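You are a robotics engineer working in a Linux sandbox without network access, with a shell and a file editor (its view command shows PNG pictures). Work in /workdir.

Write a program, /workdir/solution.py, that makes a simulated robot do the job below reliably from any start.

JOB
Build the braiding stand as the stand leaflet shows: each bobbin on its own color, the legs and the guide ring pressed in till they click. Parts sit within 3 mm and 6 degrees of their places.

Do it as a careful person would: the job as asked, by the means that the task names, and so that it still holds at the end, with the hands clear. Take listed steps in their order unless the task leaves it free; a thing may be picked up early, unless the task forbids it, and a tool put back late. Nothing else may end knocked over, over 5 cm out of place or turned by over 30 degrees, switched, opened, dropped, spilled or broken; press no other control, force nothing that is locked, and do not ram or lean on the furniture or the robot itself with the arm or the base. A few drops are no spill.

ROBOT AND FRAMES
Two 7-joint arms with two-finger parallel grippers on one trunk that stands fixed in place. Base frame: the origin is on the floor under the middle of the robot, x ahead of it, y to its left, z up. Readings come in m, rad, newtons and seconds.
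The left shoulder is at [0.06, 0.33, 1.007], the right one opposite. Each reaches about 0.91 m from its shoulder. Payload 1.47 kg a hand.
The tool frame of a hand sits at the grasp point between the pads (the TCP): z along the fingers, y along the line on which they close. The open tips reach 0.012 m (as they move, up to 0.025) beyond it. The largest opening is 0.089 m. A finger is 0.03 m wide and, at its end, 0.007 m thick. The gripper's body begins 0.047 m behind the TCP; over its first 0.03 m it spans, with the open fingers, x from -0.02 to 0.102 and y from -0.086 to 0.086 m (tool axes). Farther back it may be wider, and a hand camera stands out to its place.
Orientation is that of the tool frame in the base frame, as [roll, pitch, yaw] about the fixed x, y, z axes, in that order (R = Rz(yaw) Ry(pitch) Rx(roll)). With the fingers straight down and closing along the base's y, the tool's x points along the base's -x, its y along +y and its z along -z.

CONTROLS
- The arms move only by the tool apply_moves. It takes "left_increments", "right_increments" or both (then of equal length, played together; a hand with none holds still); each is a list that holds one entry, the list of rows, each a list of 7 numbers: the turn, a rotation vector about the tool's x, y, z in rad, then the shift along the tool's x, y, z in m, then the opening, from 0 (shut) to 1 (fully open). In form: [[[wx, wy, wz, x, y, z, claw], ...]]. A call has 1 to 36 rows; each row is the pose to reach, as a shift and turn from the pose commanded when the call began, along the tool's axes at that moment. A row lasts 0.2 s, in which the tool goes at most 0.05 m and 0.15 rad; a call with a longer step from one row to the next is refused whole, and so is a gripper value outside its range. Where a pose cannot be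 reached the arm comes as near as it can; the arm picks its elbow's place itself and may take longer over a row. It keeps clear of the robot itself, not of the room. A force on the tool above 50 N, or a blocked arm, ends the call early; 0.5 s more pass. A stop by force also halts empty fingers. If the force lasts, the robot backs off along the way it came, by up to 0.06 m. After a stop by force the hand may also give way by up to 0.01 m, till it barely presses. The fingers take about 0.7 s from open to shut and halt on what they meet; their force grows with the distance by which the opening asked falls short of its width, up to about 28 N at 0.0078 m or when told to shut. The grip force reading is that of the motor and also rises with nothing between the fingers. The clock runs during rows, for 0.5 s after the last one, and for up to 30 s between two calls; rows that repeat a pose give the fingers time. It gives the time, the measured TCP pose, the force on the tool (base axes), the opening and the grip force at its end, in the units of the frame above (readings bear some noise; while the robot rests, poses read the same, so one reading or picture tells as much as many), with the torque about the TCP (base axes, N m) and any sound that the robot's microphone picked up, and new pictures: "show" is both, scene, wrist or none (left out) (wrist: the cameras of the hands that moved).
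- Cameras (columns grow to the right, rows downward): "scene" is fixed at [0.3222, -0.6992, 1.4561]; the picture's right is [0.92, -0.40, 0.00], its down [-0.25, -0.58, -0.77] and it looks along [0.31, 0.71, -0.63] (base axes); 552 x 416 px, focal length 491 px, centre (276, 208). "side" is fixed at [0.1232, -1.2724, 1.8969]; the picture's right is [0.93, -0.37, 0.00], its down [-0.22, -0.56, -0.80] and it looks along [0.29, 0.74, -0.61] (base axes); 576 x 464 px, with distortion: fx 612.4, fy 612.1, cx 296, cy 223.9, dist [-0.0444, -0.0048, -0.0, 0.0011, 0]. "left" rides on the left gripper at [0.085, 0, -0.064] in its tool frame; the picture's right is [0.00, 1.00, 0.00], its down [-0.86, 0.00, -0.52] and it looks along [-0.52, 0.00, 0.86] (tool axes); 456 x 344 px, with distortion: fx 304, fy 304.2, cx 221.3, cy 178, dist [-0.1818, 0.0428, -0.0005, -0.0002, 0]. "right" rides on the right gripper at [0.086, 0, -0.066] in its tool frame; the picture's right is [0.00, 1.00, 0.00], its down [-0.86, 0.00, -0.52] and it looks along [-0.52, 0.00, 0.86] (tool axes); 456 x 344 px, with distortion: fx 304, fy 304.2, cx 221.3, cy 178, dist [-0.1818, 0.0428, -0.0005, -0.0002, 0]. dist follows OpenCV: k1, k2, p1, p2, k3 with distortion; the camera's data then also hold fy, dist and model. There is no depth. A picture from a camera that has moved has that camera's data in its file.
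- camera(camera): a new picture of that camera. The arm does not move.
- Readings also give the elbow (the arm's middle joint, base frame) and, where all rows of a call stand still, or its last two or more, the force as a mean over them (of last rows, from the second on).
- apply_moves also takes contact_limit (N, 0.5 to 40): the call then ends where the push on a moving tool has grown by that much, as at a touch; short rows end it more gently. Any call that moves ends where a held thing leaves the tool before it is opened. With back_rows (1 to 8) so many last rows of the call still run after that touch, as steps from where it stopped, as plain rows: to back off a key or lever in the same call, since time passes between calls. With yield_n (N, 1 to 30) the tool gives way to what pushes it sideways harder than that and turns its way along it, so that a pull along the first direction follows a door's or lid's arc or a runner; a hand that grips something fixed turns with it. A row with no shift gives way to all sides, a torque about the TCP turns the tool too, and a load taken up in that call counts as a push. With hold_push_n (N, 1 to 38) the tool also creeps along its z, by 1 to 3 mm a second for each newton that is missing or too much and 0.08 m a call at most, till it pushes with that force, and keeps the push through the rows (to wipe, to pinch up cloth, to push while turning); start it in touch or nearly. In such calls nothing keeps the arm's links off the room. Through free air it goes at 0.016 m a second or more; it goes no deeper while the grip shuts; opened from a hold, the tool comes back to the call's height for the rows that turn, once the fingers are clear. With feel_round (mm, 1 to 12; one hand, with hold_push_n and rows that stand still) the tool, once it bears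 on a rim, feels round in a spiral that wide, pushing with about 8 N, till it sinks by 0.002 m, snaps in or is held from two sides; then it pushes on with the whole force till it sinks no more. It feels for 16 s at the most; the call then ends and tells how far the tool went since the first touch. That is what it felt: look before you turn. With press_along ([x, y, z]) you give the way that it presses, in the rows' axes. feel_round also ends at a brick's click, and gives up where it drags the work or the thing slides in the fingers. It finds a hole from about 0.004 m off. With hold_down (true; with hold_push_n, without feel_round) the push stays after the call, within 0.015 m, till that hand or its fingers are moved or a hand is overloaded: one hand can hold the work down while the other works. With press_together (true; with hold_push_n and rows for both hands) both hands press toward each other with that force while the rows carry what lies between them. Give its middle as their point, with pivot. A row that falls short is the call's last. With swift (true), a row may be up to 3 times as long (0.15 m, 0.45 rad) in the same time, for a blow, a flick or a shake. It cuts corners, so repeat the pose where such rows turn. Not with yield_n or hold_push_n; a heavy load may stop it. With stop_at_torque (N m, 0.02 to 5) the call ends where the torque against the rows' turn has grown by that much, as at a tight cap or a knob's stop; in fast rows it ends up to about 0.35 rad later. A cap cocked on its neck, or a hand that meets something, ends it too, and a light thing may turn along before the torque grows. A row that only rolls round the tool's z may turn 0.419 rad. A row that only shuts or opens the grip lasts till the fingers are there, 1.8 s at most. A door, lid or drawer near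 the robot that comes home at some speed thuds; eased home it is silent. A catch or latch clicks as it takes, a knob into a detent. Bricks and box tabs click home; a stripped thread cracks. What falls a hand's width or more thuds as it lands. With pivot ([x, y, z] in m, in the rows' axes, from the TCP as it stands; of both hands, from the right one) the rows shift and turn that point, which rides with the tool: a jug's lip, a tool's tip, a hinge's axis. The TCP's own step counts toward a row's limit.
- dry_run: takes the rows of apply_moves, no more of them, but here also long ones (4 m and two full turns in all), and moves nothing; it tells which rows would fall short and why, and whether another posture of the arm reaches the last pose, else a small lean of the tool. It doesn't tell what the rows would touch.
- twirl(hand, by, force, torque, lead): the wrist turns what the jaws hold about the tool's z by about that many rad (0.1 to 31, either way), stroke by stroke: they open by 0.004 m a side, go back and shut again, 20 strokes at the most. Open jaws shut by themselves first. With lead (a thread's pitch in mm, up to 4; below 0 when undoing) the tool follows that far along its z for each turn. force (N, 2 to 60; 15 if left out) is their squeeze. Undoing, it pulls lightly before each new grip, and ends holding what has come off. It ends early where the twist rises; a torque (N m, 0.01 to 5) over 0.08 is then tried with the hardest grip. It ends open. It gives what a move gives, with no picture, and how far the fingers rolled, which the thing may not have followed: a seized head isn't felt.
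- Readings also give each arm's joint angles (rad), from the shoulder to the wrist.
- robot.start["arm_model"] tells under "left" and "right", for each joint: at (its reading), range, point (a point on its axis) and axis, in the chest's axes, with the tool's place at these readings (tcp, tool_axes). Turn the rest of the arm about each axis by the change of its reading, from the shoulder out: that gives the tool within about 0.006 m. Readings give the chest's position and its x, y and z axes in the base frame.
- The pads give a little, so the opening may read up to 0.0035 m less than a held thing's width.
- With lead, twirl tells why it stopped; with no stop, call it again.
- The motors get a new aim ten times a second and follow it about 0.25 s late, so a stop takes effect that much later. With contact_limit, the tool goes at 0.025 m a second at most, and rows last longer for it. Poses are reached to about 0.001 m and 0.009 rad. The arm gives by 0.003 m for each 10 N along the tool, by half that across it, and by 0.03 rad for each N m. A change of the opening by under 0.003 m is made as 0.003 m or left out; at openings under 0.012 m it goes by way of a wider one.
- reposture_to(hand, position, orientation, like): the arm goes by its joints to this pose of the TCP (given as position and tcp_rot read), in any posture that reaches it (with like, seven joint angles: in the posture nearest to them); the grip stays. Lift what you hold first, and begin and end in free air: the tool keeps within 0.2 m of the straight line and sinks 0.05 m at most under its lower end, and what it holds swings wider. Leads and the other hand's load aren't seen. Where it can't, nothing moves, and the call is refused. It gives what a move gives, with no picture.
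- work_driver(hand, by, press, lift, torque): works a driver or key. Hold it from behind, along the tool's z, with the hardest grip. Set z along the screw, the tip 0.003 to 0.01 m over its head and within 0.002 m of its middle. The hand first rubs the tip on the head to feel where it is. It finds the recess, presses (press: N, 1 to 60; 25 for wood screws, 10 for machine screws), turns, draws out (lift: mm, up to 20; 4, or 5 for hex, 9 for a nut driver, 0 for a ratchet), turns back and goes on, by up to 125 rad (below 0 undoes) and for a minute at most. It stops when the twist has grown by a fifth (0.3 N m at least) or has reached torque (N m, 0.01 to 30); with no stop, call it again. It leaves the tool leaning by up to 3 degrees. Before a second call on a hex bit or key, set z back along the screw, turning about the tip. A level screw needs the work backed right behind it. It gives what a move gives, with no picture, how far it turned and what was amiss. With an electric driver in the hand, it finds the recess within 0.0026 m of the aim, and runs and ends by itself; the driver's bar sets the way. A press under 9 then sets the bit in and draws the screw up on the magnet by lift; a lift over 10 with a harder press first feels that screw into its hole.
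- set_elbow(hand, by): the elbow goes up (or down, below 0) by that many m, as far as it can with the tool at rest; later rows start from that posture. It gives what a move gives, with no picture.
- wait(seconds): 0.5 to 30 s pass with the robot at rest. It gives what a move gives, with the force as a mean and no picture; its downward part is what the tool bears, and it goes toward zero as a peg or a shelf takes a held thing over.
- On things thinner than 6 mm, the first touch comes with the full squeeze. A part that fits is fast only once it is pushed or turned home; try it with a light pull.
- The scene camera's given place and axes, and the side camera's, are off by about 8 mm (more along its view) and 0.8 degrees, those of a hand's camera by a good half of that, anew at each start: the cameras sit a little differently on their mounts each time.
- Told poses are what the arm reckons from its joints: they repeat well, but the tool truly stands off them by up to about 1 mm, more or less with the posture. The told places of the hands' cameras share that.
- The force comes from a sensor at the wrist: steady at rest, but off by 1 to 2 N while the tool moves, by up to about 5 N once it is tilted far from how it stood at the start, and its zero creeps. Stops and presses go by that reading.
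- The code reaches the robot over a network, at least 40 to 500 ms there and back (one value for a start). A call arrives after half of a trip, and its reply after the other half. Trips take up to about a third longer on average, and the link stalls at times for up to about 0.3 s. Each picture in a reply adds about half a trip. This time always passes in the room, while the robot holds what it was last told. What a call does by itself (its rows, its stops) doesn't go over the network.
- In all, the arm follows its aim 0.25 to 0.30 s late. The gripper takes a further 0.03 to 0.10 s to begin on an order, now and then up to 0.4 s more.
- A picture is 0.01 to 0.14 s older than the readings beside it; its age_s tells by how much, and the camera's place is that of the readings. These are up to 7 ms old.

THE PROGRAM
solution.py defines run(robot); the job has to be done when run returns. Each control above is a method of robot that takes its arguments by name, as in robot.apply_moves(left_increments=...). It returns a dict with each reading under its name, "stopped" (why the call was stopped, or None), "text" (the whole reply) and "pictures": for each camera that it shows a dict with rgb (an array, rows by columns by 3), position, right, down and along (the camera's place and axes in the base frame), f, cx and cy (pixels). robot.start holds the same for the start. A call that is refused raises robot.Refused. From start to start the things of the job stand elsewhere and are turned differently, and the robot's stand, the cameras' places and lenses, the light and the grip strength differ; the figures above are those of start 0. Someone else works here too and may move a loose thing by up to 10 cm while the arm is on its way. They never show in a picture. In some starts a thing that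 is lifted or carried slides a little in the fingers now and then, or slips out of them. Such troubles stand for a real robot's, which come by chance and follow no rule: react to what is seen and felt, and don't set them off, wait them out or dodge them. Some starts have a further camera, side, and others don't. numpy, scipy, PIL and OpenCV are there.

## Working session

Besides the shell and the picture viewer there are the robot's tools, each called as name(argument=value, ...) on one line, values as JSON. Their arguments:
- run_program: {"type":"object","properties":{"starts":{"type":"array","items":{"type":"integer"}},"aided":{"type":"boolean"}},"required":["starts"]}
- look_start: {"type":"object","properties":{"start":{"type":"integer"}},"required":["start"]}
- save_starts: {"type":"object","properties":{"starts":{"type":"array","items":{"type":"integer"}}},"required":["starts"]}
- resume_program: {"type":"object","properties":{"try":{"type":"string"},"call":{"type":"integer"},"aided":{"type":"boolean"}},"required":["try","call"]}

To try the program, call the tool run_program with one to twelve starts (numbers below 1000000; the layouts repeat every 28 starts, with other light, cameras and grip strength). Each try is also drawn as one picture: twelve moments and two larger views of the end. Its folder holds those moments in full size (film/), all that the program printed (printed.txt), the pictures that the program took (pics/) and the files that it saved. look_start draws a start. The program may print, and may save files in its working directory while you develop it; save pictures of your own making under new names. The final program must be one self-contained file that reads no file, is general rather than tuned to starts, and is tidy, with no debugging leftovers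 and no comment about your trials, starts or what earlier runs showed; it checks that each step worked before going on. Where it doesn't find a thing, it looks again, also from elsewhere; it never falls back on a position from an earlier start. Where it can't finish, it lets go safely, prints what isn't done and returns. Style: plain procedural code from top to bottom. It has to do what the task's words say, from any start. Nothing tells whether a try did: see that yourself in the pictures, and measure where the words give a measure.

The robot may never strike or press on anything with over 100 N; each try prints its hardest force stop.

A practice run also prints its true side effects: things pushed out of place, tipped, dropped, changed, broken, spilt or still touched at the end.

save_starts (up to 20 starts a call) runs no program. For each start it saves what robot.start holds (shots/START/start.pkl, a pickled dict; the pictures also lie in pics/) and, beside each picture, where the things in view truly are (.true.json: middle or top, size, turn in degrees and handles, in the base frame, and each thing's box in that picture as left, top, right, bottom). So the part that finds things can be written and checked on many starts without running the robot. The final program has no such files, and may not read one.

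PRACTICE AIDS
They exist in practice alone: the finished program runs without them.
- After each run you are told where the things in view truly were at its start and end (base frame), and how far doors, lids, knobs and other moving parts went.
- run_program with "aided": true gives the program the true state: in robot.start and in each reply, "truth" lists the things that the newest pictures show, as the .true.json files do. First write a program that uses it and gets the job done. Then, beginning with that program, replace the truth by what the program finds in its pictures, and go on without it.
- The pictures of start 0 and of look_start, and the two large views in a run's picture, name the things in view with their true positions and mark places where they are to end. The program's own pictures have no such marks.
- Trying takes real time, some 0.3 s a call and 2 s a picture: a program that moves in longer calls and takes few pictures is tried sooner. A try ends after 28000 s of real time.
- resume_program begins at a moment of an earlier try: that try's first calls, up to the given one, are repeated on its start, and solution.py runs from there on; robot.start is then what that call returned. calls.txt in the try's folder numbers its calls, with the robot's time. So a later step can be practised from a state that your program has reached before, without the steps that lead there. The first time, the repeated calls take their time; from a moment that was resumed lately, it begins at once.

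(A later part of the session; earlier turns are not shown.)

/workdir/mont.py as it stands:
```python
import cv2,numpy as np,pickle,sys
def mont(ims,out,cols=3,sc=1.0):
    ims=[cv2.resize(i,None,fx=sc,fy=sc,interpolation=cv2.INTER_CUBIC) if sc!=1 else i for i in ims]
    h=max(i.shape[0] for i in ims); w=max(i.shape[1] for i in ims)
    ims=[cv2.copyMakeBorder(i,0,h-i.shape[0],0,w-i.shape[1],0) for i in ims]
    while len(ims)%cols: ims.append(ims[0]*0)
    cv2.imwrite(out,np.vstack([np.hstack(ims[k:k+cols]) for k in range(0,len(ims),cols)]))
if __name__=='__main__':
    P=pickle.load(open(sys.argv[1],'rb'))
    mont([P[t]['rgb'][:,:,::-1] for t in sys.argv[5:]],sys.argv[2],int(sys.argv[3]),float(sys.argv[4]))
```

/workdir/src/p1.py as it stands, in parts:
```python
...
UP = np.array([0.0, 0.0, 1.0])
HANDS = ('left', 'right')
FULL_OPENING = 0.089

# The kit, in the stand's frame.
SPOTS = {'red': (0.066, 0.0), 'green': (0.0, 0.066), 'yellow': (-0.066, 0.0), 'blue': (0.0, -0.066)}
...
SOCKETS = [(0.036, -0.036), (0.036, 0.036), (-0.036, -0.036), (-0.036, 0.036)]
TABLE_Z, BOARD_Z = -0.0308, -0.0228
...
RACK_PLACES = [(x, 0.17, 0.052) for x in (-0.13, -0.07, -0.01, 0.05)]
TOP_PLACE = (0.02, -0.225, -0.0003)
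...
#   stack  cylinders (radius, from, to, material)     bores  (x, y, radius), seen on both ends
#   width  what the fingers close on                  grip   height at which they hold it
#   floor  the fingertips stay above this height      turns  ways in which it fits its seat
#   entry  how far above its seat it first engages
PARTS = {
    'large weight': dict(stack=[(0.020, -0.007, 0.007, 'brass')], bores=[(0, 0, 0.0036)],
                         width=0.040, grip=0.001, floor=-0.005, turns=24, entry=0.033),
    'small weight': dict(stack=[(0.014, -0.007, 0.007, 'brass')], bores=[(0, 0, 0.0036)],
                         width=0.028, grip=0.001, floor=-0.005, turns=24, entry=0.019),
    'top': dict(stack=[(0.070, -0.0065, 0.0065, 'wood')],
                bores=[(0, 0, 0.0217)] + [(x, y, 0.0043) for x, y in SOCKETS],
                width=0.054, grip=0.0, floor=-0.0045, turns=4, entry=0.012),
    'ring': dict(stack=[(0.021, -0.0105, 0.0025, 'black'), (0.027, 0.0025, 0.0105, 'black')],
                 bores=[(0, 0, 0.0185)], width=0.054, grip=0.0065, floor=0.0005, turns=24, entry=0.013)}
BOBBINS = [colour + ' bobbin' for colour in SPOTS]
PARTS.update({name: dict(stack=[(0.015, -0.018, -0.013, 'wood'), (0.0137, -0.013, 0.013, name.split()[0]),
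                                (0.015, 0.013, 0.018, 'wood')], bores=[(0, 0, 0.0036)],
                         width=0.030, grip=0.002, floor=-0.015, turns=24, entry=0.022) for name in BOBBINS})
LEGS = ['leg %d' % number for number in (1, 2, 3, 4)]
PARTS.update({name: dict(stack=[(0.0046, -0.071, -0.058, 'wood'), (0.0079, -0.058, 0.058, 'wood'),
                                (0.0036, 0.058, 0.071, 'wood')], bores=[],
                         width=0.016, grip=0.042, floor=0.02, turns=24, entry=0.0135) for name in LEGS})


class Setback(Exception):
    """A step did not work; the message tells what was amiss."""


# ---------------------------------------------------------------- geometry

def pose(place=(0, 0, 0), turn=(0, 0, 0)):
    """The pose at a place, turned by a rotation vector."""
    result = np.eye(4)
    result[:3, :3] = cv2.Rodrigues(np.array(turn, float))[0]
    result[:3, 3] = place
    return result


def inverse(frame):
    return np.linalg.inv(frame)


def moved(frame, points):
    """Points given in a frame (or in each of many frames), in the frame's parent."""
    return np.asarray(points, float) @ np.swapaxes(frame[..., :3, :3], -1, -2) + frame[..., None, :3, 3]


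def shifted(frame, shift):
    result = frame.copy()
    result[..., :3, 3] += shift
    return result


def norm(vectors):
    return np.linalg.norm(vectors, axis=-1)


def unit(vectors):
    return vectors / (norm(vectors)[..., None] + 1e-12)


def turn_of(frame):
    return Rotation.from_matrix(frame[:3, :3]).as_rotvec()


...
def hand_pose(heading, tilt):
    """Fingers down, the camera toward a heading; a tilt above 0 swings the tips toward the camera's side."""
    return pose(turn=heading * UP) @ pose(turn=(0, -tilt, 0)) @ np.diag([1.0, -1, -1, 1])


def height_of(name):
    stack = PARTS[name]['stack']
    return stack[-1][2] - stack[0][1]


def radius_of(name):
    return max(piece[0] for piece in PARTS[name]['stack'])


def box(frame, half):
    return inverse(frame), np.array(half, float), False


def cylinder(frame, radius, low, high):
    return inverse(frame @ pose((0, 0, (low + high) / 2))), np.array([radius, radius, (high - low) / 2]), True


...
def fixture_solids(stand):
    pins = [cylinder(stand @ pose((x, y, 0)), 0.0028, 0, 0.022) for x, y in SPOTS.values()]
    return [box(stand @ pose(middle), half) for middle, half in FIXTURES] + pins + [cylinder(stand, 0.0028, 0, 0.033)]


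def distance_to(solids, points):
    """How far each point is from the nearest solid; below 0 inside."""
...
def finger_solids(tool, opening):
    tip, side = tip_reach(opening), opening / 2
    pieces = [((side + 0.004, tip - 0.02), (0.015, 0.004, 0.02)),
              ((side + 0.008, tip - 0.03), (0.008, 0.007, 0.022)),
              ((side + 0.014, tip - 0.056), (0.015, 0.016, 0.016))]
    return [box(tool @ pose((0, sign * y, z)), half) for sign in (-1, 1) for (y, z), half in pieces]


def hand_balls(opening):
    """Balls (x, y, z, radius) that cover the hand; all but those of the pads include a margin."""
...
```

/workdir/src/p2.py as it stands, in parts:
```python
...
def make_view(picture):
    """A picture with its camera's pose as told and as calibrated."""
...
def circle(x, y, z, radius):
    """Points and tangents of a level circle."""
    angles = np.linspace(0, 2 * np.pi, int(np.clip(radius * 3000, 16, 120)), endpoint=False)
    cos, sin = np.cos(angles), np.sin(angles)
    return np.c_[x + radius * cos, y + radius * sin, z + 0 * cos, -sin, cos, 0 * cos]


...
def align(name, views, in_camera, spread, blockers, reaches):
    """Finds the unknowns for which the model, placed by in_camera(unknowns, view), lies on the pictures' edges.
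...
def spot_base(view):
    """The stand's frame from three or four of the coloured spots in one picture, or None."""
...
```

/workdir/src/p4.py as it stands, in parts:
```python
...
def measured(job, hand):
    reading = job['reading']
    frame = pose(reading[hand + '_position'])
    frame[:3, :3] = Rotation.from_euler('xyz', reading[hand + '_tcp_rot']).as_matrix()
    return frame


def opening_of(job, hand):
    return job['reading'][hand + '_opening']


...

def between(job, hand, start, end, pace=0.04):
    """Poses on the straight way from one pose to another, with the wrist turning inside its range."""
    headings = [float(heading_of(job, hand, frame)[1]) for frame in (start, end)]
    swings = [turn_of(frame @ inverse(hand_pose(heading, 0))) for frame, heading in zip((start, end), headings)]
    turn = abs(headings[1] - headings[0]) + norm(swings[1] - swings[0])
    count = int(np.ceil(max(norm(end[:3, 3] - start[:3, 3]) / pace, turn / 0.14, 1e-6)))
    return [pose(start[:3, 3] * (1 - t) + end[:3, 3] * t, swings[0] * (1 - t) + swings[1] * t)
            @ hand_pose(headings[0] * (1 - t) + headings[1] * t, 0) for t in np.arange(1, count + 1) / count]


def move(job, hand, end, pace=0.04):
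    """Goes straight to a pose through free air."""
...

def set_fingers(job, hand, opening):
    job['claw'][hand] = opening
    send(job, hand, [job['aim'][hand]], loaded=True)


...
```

View /workdir/v/m.png

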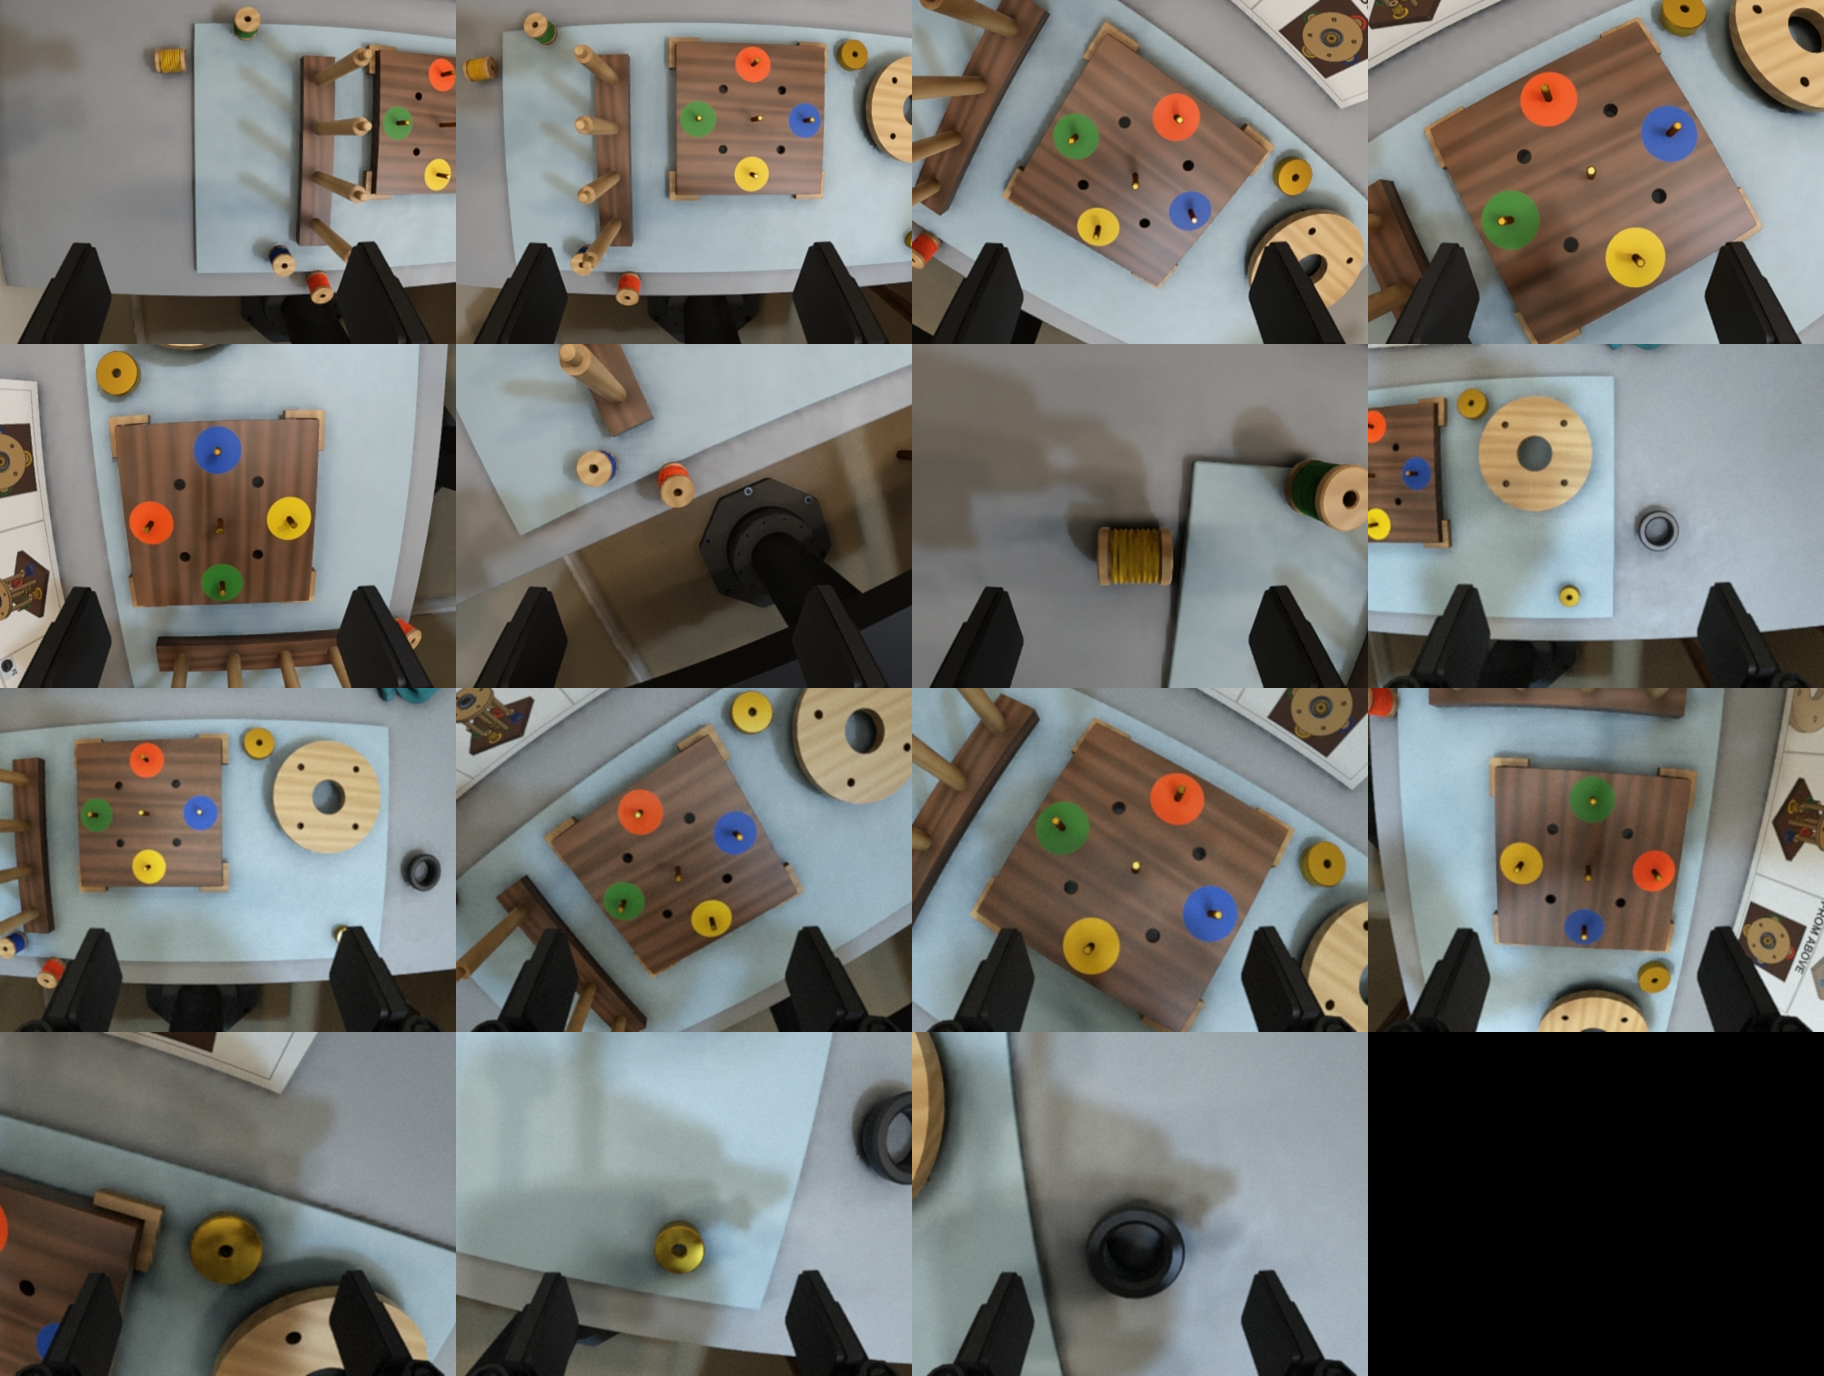

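```bash
cd /workdir; cat > t2.py <<'EOF'
exec(open('src/p1.py').read()+open('src/p2.py').read())
import pickle,time
from mont import mont
np.set_printoptions(precision=2,suppress=True,linewidth=150)
def load(path):
    D=pickle.load(open(path,'rb')); V=[]
    for v in D['views']:
        w=make_view(v['pic']); w.update(hand=v['hand'],tag=v['tag'],tool=v['tool'],fingers=finger_solids(v['tool'],v['opening']),truth=v['truth']); V.append(w)
    return D,V
def calibrate(views, stand):
    def placed(change, view):
        return inverse(view['told'] @ pose(change[:3], change[3:6])) @ stand @ pose(change[6:9], change[9:])
    change, shares = align('base', views, placed, [0.004]*3+[0.008]*3+[0.01]*3+[0.003,0.003,0.02], fixture_solids(stand)[9:], (10,7,4,3,2,2))
    return pose(change[:3], change[3:6]), stand @ pose(change[6:9], change[9:]), shares
if __name__=='__main__':
  for s in (1,3,4,6):
    D,V=load(f'runs/009_start{s}/data.pkl')
    tb=[t for t in D['truth'] if t['name']=='stand base']
    print(s,tb[0]['centre'] if tb else None)
    for h in HANDS:
        vs=[v for v in V if v['hand']==h and v['tag']=='cal']
        if len(vs)<2: continue
        bs=[spot_base(v) for v in vs]
        print([None if b is None else (b[:3,3]*1000).round(1) for b in bs])
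        st=pose(np.mean([b[:3,3] for b in bs if b is not None],0),turn_of(bs[0]))
        for use in (vs,vs+[v for v in V if v['hand']==h and v['tag']=='survey'][1:]):
            t=time.time()
            M,S,sh=calibrate(use,st)
            print(h,M[:3,3]*1000,turn_of(M)*1000,'|',S[:3,3]*1000,turn_of(S)*1000,np.array(sh),round(time.time()-t,2))
EOF
python t2.py
```

```text
1 [0.64, 0.015, 0.776]
[array([643.1,  15.5, 775.2]), array([639.6,  12.9, 777.1]), array([640.9,  11.6, 775.2])]
left [-5.93 -2.38  6.62] [-10.74  19.32   0.58] | [640.9   13.89 769.63] [-3.36 -0.39  2.45] [0.93 0.88 0.91] 0.07
left [-5.26 -3.92  5.87] [-17.08  16.97  -5.  ] | [640.91  13.86 770.72] [-3.71  1.01  8.42] [0.93 0.85 0.91 0.95] 0.09
[array([636. ,  16.9, 762.3]), array([639. ,  13.8, 762. ]), array([638.9,  11.6, 763. ])]
right [-4.37 -0.51 -7.15] [ 2.89 14.72  1.84] | [638.86  14.7  769.12] [-1.39 -0.16  3.23] [0.95 0.95 0.94] 0.07
right [-4.39 -0.96 -7.34] [ 1.2  14.82  2.78] | [638.87  14.71 769.37] [-1.95 -0.15  2.5 ] [0.95 0.95 0.94 0.94] 0.09
3 None
4 [0.59, -0.085, 0.776]
[array([589.3, -83.7, 770.2]), array([591.2, -83.7, 770.7]), array([590.8, -83.9, 770.6])]
left [ 1.68  0.19 -2.77] [-0.46 -3.4   2.25] | [590.02 -84.26 773.1 ] [ 0.87 -0.58  2.29] [0.96 0.96 0.96] 0.07
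left [ 1.37  1.05 -2.36] [ 2.95 -2.27  5.23] | [590.01 -84.24 772.52] [ 0.31 -1.23 -0.71] [0.96 0.96 0.96 0.95] 0.09
[array([587.4, -85. , 766.1]), array([588.4, -87.2, 765.6]), array([590. , -89.1, 767.1])]
right [ 0.58 -2.18 -3.44] [-1.07 -2.96  0.66] | [589.74 -86.5  768.97] [ 0.49  0.4  -1.63] [0.97 0.96 0.96] 0.07
right [ 0.15 -3.47 -4.12] [-6.14 -1.41 -0.39] | [589.76 -86.47 769.82] [-0.42  1.98 -0.68] [0.97 0.95 0.96 0.97] 0.09
6 [0.59, 0.065, 0.776]
[array([590.1,  66.9, 783. ]), array([589. ,  67.8, 782.9]), array([594.1,  63. , 783. ])]
left [ 1.36 -3.02 10.81] [-2.54  5.55 -0.29] | [591.01  63.72 772.05] [-0.46 -0.32 -4.88] [0.96 0.97 0.96] 0.07
left [ 1.41 -3.06 10.81] [-2.64  5.3  -6.26] | [591.01  63.71 772.07] [-0.58 -0.18  1.16] [0.96 0.97 0.96 0.95] 0.09
[array([584.6,  63. , 767.4]), array([590.5,  59.2, 766.6]), array([595.4,  60.8, 766.9])]
right [-5.84 -3.47 -3.85] [-0.07  6.18  0.58] | [590.41  64.54 769.99] [ 0.04 -1.36  3.18] [0.96 0.96 0.97] 0.07
right [-5.61 -2.66 -3.48] [ 3.04  5.27 -3.52] | [590.4   64.52 769.48] [ 0.42 -1.85  7.36] [0.96 0.96 0.97 0.96] 0.09
```

```bash
cd /workdir; python -c "
import cv2
from mont import mont
mont([cv2.imread(f'shots/{i}/pics/000_scene.png') for i in range(0,20)],'v/m.png',5,0.62)
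"
```

```text
(no output)
```

View /workdir/v/m.png

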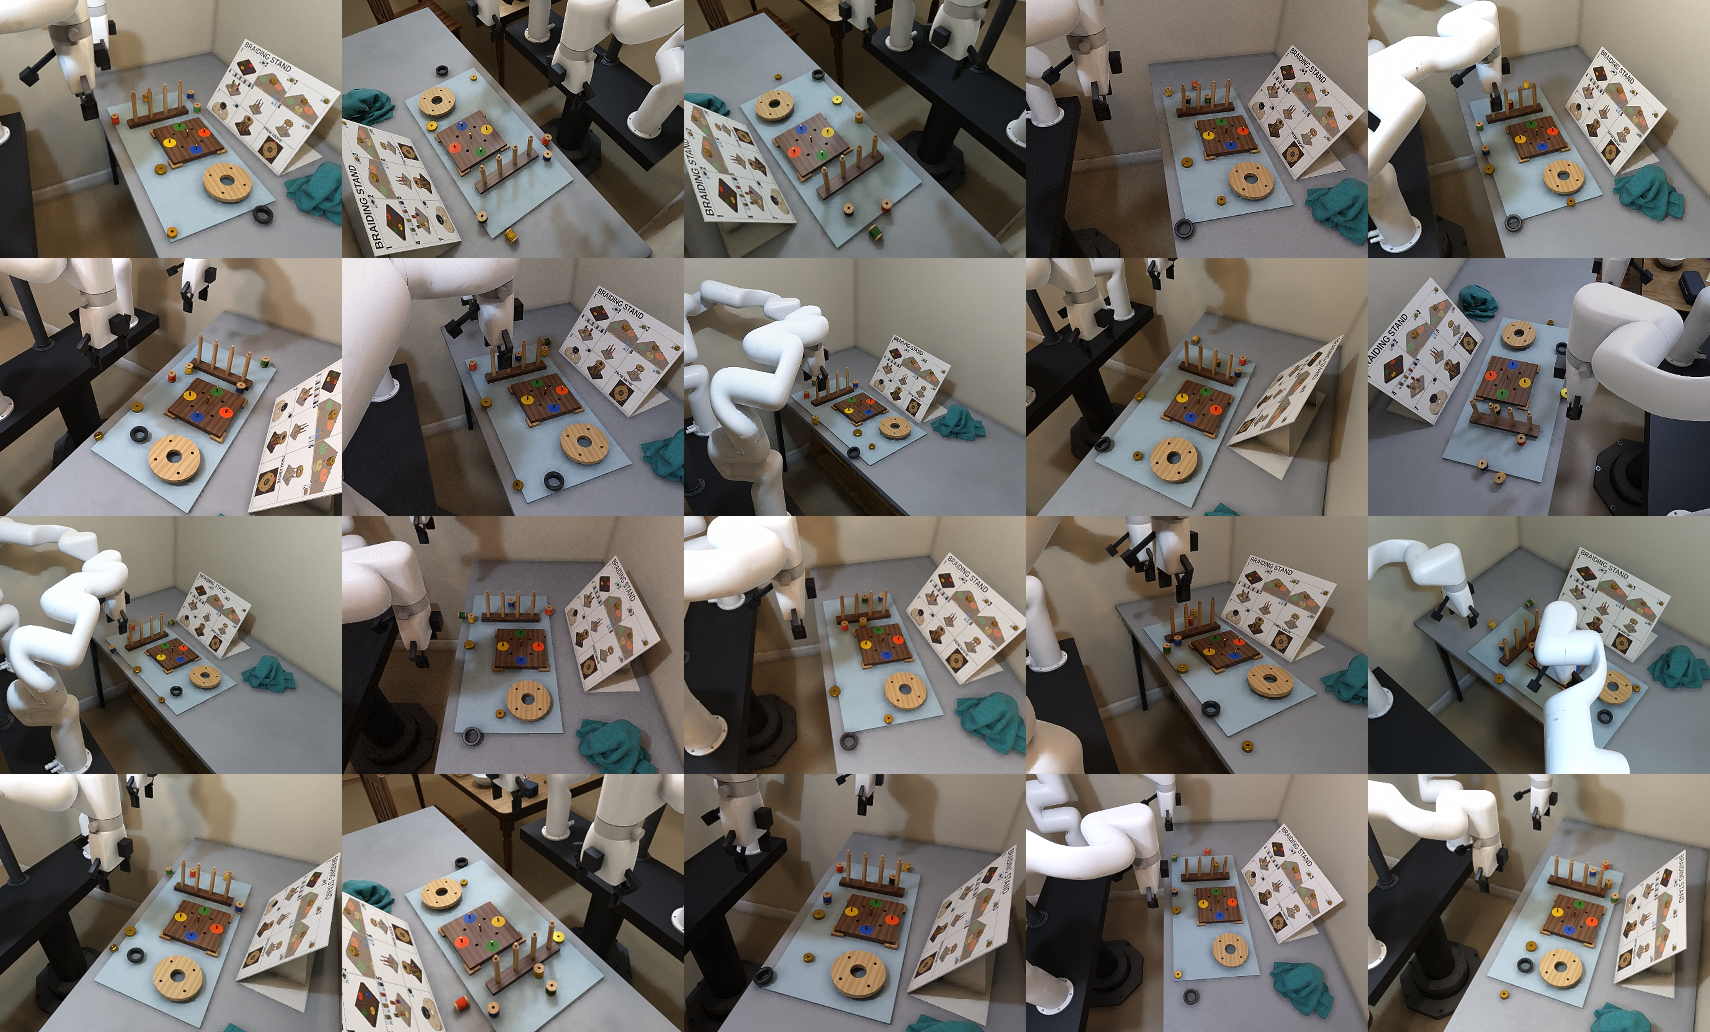

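```bash
cd /workdir; python - <<'EOF'
import pickle,numpy as np
A=[]
for i in range(28):
    s=pickle.load(open(f'shots/{i}/start.pkl','rb'))
    A.append(np.r_[s['left_position'],s['left_tcp_rot'][2],s['right_position'],s['right_tcp_rot'][2],s['chest position'],s['chest axes'][0][1]])
A=np.array(A); np.set_printoptions(precision=3,suppress=True,linewidth=150); print(A.min(0)); print(A.max(0)); print(np.abs(A).min(0))
print(s['arm_model']['left']['point'], s['arm_model']['left']['range'])
EOF
python - <<'EOF'
import pickle,sys
sys.path.insert(0,'/workdir')
from mont import mont
P=pickle.load(open('/workdir/runs/008_start0/pics.pkl','rb'))
print(list(P))
ks=[k for k in P if k.endswith('over') or k in('top_held','ring_done','top_done')]
ks=[k for k in ks if k not in('b2_over','b3_over','leg3_over')][:12]
print(ks)
mont([P[k]['rgb'][:,:,::-1] for k in ks],'/workdir/v/m.png',4,0.9)
EOF
```

```text
[ 0.245  0.091  0.993 -3.142  0.366 -0.233  0.995 -3.142 -0.    -0.     1.007 -0.   ]
[ 0.58   0.558  1.102  3.142  0.491 -0.049  1.1    3.142  0.     0.     1.007  0.   ]
[0.245 0.091 0.993 3.136 0.366 0.049 0.995 3.138 0.    0.    1.007 0.   ]
[[0.06, 0.33, 0.0], [0.06, 0.33, 0.0], [0.0005, 0.3791, 0.2826], [0.0465, 0.3578, 0.2961], [0.3626, 0.2048, 0.2988], [0.3626, 0.2048, 0.2988], [0.4303, 0.1708, 0.2016]] [[-3.05433, 3.05433], [-2.02458, 2.05949], [-3.05433, 3.05433], [-0.05236, 3.15905], [-3.05433, 3.05433], [-1.65806, 3.10669], [-3.05433, 3.05433]]
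['L_held', 'L_over', 'L_done', 'S_held', 'S_over', 'S_done', 'b1_held', 'b1_over', 'b1_done', 'b2_held', 'b2_over', 'b2_done', 'leg0_held', 'leg0_over', 'leg0_done', 'leg1_held', 'leg1_over', 'leg1_done', 'leg2_held', 'leg2_over', 'leg2_done', 'leg3_held', 'leg3_over', 'leg3_done', 'top_pre', 'top_held', 'top_over', 'top_done', 'ring_held', 'ring_over', 'ring_done', 'end']
['L_over', 'S_over', 'b1_over', 'leg0_over', 'leg1_over', 'leg2_over', 'top_held', 'top_over', 'top_done', 'ring_over', 'ring_done']
```

View /workdir/v/m.png

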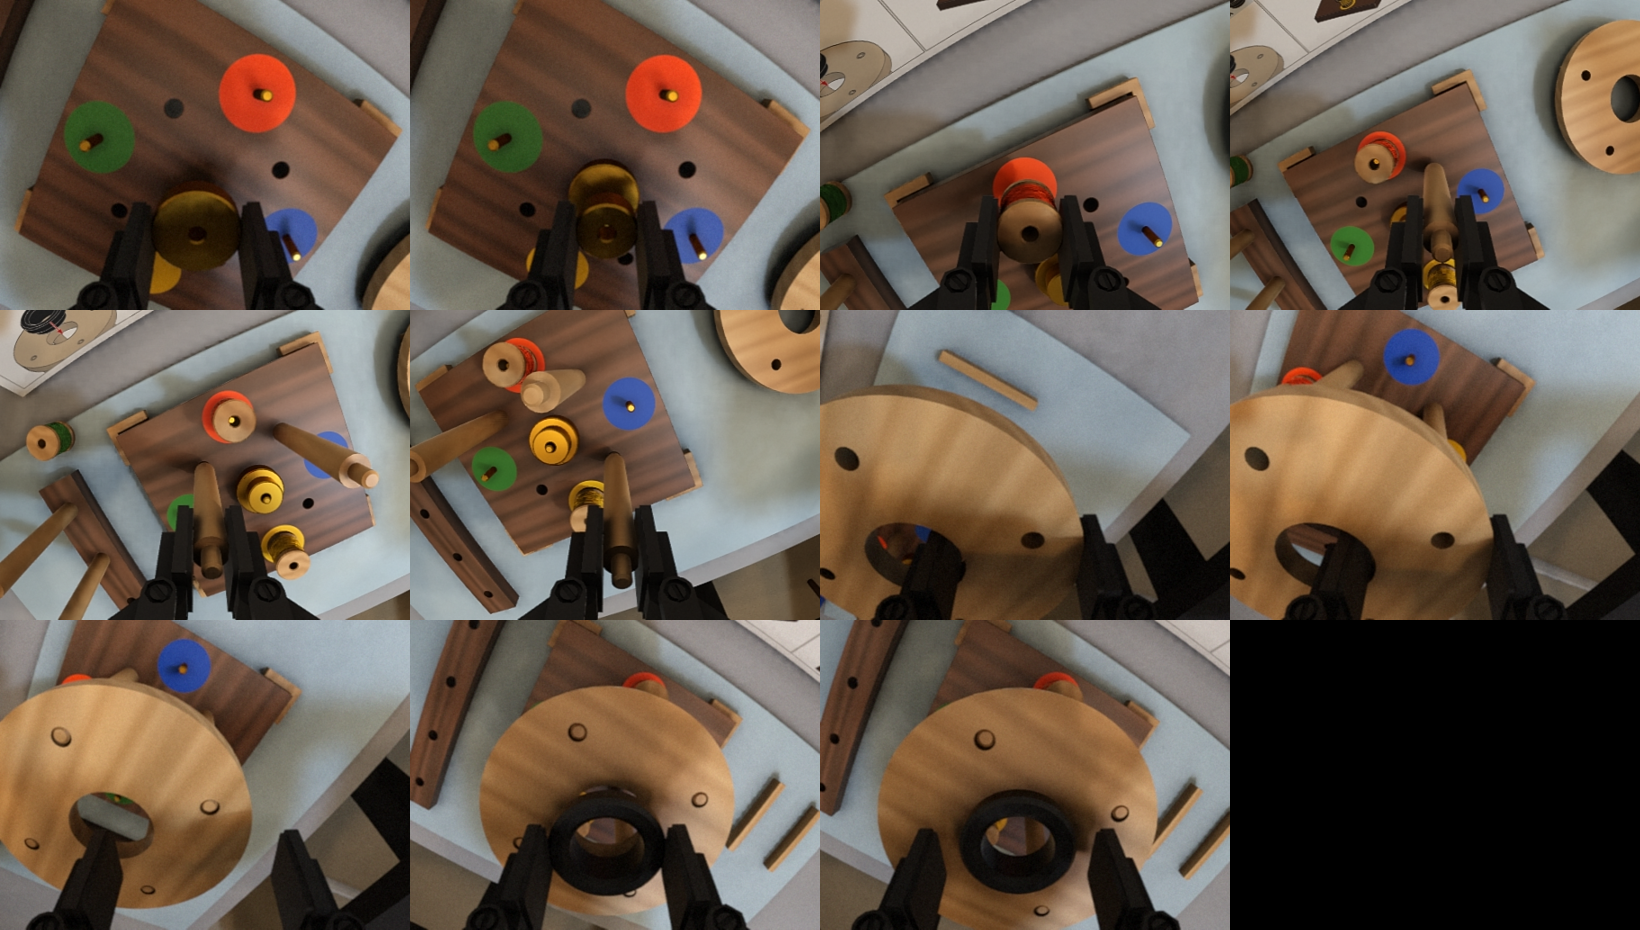

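```bash
cd /workdir; python - <<'EOF'
s=open('src/p1.py').read()
s=s.replace("""#   width  what the fingers close on                  grip   height at which they hold it
#   floor  the fingertips stay above this height      turns  ways in which it fits its seat
#   entry  how far above its seat it first engages
""","""#   width  what the fingers close on                  grip   the point (y, z) that they pinch
#   entry  height above its seat where it engages     flips  whether either end may be up
""")
a=s.index("PARTS = {"); b=s.index("class Setback")
s=s[:a]+'''PARTS = {
    'large weight': dict(stack=[(0.020, -0.007, 0.007, 'brass')], bores=[(0, 0, 0.0036)],
                         width=0.040, grip=(0, 0), entry=0.033, flips=True),
    'small weight': dict(stack=[(0.014, -0.007, 0.007, 'brass')], bores=[(0, 0, 0.0036)],
                         width=0.028, grip=(0, 0), entry=0.019, flips=True),
    'top': dict(stack=[(0.070, -0.0065, 0.0065, 'wood')],
                bores=[(0, 0, 0.0217)] + [(x, y, 0.0043) for x, y in SOCKETS],
                width=0.054, grip=(0.0433, 0), entry=0.0125, flips=True),
    'ring': dict(stack=[(0.021, -0.0105, 0.0025, 'black'), (0.027, 0.0025, 0.0105, 'black')],
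                 bores=[(0, 0, 0.0185)], width=0.054, grip=(0, 0.0075), entry=0.013, flips=False)}
BOBBINS = [colour + ' bobbin' for colour in SPOTS]
PARTS.update({name: dict(stack=[(0.015, -0.018, -0.013, 'wood'), (0.0137, -0.013, 0.013, name.split()[0]),
                                (0.015, 0.013, 0.018, 'wood')], bores=[(0, 0, 0.0036)],
                         width=0.030, grip=(0, 0), entry=0.022, flips=True) for name in BOBBINS})
LEGS = ['leg %d' % number for number in (1, 2, 3, 4)]
PARTS.update({name: dict(stack=[(0.0046, -0.071, -0.058, 'wood'), (0.0079, -0.058, 0.058, 'wood'),
                                (0.0036, 0.058, 0.071, 'wood')], bores=[],
                         width=0.016, grip=(0, 0.038), entry=0.0135, flips=False) for name in LEGS})

# The middle of each part in the finished stand, in the leaflet's order.
SEATS = {'large weight': (0, 0, 0.007), 'small weight': (0, 0, 0.021),
         **{name: (*spot, 0.018) for name, spot in zip(BOBBINS, SPOTS.values())},
         **{name: (*socket, 0.0572) for name, socket in zip(LEGS, SOCKETS)},
         'top': (0, 0, 0.122), 'ring': (0, 0, 0.126)}


'''+s[b:]
s=s.replace("FULL_OPENING = 0.089\n","FULL_OPENING = 0.089\nREACH = 0.641  # from the shoulder to the middle of the wrist\n")
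open('src/p1.py','w').write(s)

s=open('src/p4.py').read()
s=s.replace('''def between(job, hand, start''','''def wrist_of(job, hand, tools):
    """The middle of the wrist; its last joints are offset from the tool's axis toward the shoulder."""
    axis = tools[..., :3, 2]
    flange = tools[..., :3, 3] - 0.247 * axis
    back = job['shoulder'][hand] - flange
    return flange + 0.076 * unit(back - (back * axis).sum(-1)[..., None] * axis)


def reach_left(job, hand, tools):
    return REACH - norm(wrist_of(job, hand, tools) - job['shoulder'][hand])


def within_reach(job, hand, tools, spare=0.0):
    """The poses drawn level toward the shoulder, as far as the arm needs."""
    for _ in range(3):
        back = unit((job['shoulder'][hand] - wrist_of(job, hand, tools)) * (1, 1, 0))
        tools = shifted(tools, back * np.maximum(spare - reach_left(job, hand, tools), 0)[..., None])
    return tools


def obstacles(job, without=()):
    """All that the hand must keep clear of. The leaflet is a slope that rises behind the board and the parts."""
    stand = job['stand']
    foot = max([0.155] + [(inverse(stand) @ frame)[0, 3] + 0.028 for frame in job['parts'].values()])
    solids = fixture_solids(stand) + [box(stand @ pose((0, 0, TABLE_Z - 0.1)), (0.5, 1, 0.1)),
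                                      box(stand @ pose((foot, 0, TABLE_Z), (0, 0.52, 0)) @ pose((0.1, 0, 0.12)),
                                          (0.1, 1, 0.22))]
    return solids + [cylinder(frame, radius_of(name), -height_of(name) / 2, height_of(name) / 2)
                     for name, frame in job['parts'].items() if name not in without]


def held_balls(name, grasp):
    """Balls that cover a held part, in the tool's frame; grasp is the part's pose in that frame."""
    radius, half = radius_of(name), height_of(name) / 2
    size = min(radius, half)
    rim = circle(0, 0, 0, radius - size)[::2, :2] if radius > size else np.zeros((1, 2))
    points = [(x, y, z) for x, y in rim for z in np.linspace(size - half, half - size, int(half / size + 0.9))]
    return np.c_[moved(grasp, points), np.full(len(points), size)]


def gaps(job, hand, tools, balls, solids):
    """For each pose, the free space around each ball and around the wrist."""
    points = np.concatenate([moved(tools, balls[:, :3]), wrist_of(job, hand, tools)[..., None, :]], -2)
    return distance_to(solids, points) - np.append(balls[:, 3], 0.075)


def between(job, hand, start''')
s=s.replace('''def set_fingers(''','''def travel(job, hand, goal):
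    """Goes up, across and down to a pose, no higher than it takes to stay well clear of everything."""
    start, (name, grasp) = job['aim'][hand], job['held'] or (None, None)
    balls = hand_balls(opening_of(job, hand))
    balls = np.vstack([balls, held_balls(name, grasp)]) if name else balls
    solids = obstacles(job, [name])
    least = min(0.004, gaps(job, hand, np.array([start, goal]), balls, solids).min() - 0.002)
    routes = []
    for lift, spare in itertools.product(np.arange(0, 0.27, 0.03), (0.002, 0.04)):
        height = max(start[2, 3], goal[2, 3]) + lift
        corners = [within_reach(job, hand, shifted(end, (height - end[2, 3]) * UP), spare) for end in (start, goal)]
        corners = [start, *corners, goal]
        poses = np.array([step for ends in zip(corners, corners[1:]) for step in between(job, hand, *ends, 0.012)])
        free = gaps(job, hand, poses, balls, solids).min(1)
        if free.min() > least and reach_left(job, hand, poses).min() > -0.005:
            routes.append((np.exp(-free / 0.008).sum() + 6 * lift + 5 * spare, corners))
    if not routes:
        raise Setback('no free way for the %s hand' % hand)
    corners = min(routes, key=lambda route: route[0])[1]
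    for corner, following in zip(corners[1:], corners[2:] + [None]):
        if following is None or min(norm((corner - other)[:3, 3]) for other in (job['aim'][hand], following)) > 0.004:
            move(job, hand, corner)


def set_fingers(''')
open('src/p4.py','w').write(s)
EOF
cat > src/p5.py <<'EOF'
# ---------------------------------------------------------------- looking around

def parking_pose(hand):
    return shifted(hand_pose(0, 0.2), (0.42, 0.46 if hand == 'left' else -0.46, 1.06))


def gaze(job, hand, target, heading, tilt, distance):
    """The tool's pose with which its camera looks at a point from that far, or the nearest in reach."""
    tool = hand_pose(heading, tilt)
    lens = np.array([0.085, 0, -0.064]) + distance * np.array([-0.516, 0, 0.857])
    return within_reach(job, hand, shifted(tool, target - tool[:3, :3] @ lens), 0.01)


def use_hand(job, hand):
    """Parks the other hand, so that this one has the table to itself."""
    for other in HANDS:
        if other != hand and norm((job['aim'][other] - parking_pose(other))[:3, 3]) > 0.02:
            travel(job, other, parking_pose(other))


def find_base(job):
    """A first estimate of the stand's frame, from the start's pictures or else from a sweep over the table."""
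    pictures = job['robot'].start['pictures']
    views = [make_view(pictures[camera]) for camera in HANDS if camera in pictures]
    sweep = [(hand, x, side * y) for x, y in ((0.62, 0.0), (0.6, 0.25), (0.8, 0.1), (0.45, 0.1))
             for hand, side in zip(HANDS, (1, -1))]
    while True:
        for view in views:
            stand = spot_base(view)
            if stand is not None:
                return stand
        if not sweep:
            raise Setback('the base was not found')
        hand, x, y = sweep.pop(0)
        move(job, hand, gaze(job, hand, np.array([x, y, 0.76]), 0, 0.5, 0.42))
        views = [photograph(job, hand)]
        move(job, hand, parking_pose(hand))


def survey_poses(job, hand):
    """Views that together cover this hand's half of the table; the last three circle the base."""
    side = 1 if hand == 'left' else -1
    away = job['stand'][:3, 3] - job['shoulder'][hand]
    outward = np.arctan2(away[1], away[0])
    views = [(-0.09, 0.31, 0, 0.42, 0.40), (0.07, 0.27, 0, 0.7, 0.38), (-0.10, 0.08, 0, 0.42, 0.37),
             (0, 0, outward + side * 1.1, 0.25, 0.29), (0.04, 0, outward, 0.75, 0.31),
             (0, 0, outward - side * 0.9, 0.25, 0.29)]
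    return [gaze(job, hand, job['stand'][:3, 3] + (x, side * y, -0.015), *rest) for x, y, *rest in views]


def survey(job, hand):
    use_hand(job, hand)
    views = []
    for tool in survey_poses(job, hand):
        try:
            travel(job, hand, tool)
        except Setback as setback:
            print('a view was left out:', setback)
        views.append(photograph(job, hand))
    return views


def calibrate(job, hand, views):
    """Finds how this hand's camera sits on its mount, and where the base is, from views all round the base."""
    spotted = [(view, spot_base(view)) for view in views]
    spotted = [(view, stand) for view, stand in spotted if stand is not None]
    if len(spotted) < 2:
        raise Setback('the %s camera did not see the base often enough' % hand)
    stand = pose(np.median([stand[:3, 3] for _, stand in spotted], 0), turn_of(spotted[0][1])[2] * UP)

    def in_camera(change, view):
        return inverse(view['told'] @ pose(change[:3], change[3:6])) @ stand @ pose(change[6:9], change[9] * UP)

    spread = [0.004] * 3 + [0.008] * 3 + [0.01] * 3 + [0.02]
    change, shares = align('base', [view for view, _ in spotted], in_camera, spread, [], (12, 8, 5, 3, 2, 2))
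    if np.median(shares) < 0.5:
        raise Setback('the %s camera could not be calibrated' % hand)
    job['mount'][hand] = pose(change[:3], change[3:6])
    for view in views:
        view['camera'] = view['told'] @ job['mount'][hand]
    return stand @ pose(change[6:9], change[9] * UP)


def expected_parts(stand):
    """The legs in their rack and the top on its rails."""
    places = {**dict(zip(LEGS, RACK_PLACES)), 'top': TOP_PLACE}
    return {name: stand @ pose(place) for name, place in places.items()}


def new_job(robot):
    start = robot.start
    job = dict(robot=robot, reading=start, clicks=0, held=None, parts={}, done=[],
               claw={hand: FULL_OPENING for hand in HANDS}, mount={hand: np.eye(4) for hand in HANDS})
    job['aim'] = {hand: measured(job, hand) for hand in HANDS}
    job['shoulder'] = {hand: np.add(start['chest position'], start['arm_model'][hand]['point'][0]) for hand in HANDS}
    return job


EOF
cat > src/dev_rec.py <<'EOF'
import pickle
LOG=dict(views=[])
_photograph=photograph
def photograph(job,hand):
    robot=job['robot']; got={}
    class R:
        def camera(self,**k):
            got['r']=robot.camera(**k); return got['r']
    job['robot']=R()
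    try: v=_photograph(job,hand)
    finally: job['robot']=robot
    import sys
    LOG['views'].append(dict(tag=sys._getframe(1).f_code.co_name,hand=hand,pic=got['r']['pictures'][hand],tool=measured(job,hand),opening=opening_of(job,hand),truth=got['r'].get('truth'),
        q=job['reading'][hand+'_joint angles'],time=job['reading']['time'],parts=dict(job['parts']),stand=job.get('stand'),held=job['held'],mount=job['mount'][hand],done=list(job['done'])))
    return v
def dump(robot):
    LOG['truth']=robot.start.get('truth'); pickle.dump(LOG,open('data.pkl','wb'))
EOF
cat > src/dev_survey.py <<'EOF'
def run(robot):
    job=new_job(robot)
    try:
        for h in HANDS: move(job,h,parking_pose(h))
        job['stand']=find_base(job); job['parts']=expected_parts(job['stand'])
        for h in HANDS:
            views=survey(job,h)
            job['stand']=calibrate(job,h,views); job['parts']=expected_parts(job['stand'])
            print(h,job['stand'][:3,3].round(4),job['reading']['time'])
    finally: dump(robot)
EOF
cat src/p1.py src/p2.py src/p4.py src/p5.py src/dev_rec.py src/dev_survey.py > solution.py; python -c "import solution"
```

```text
(no output)
```

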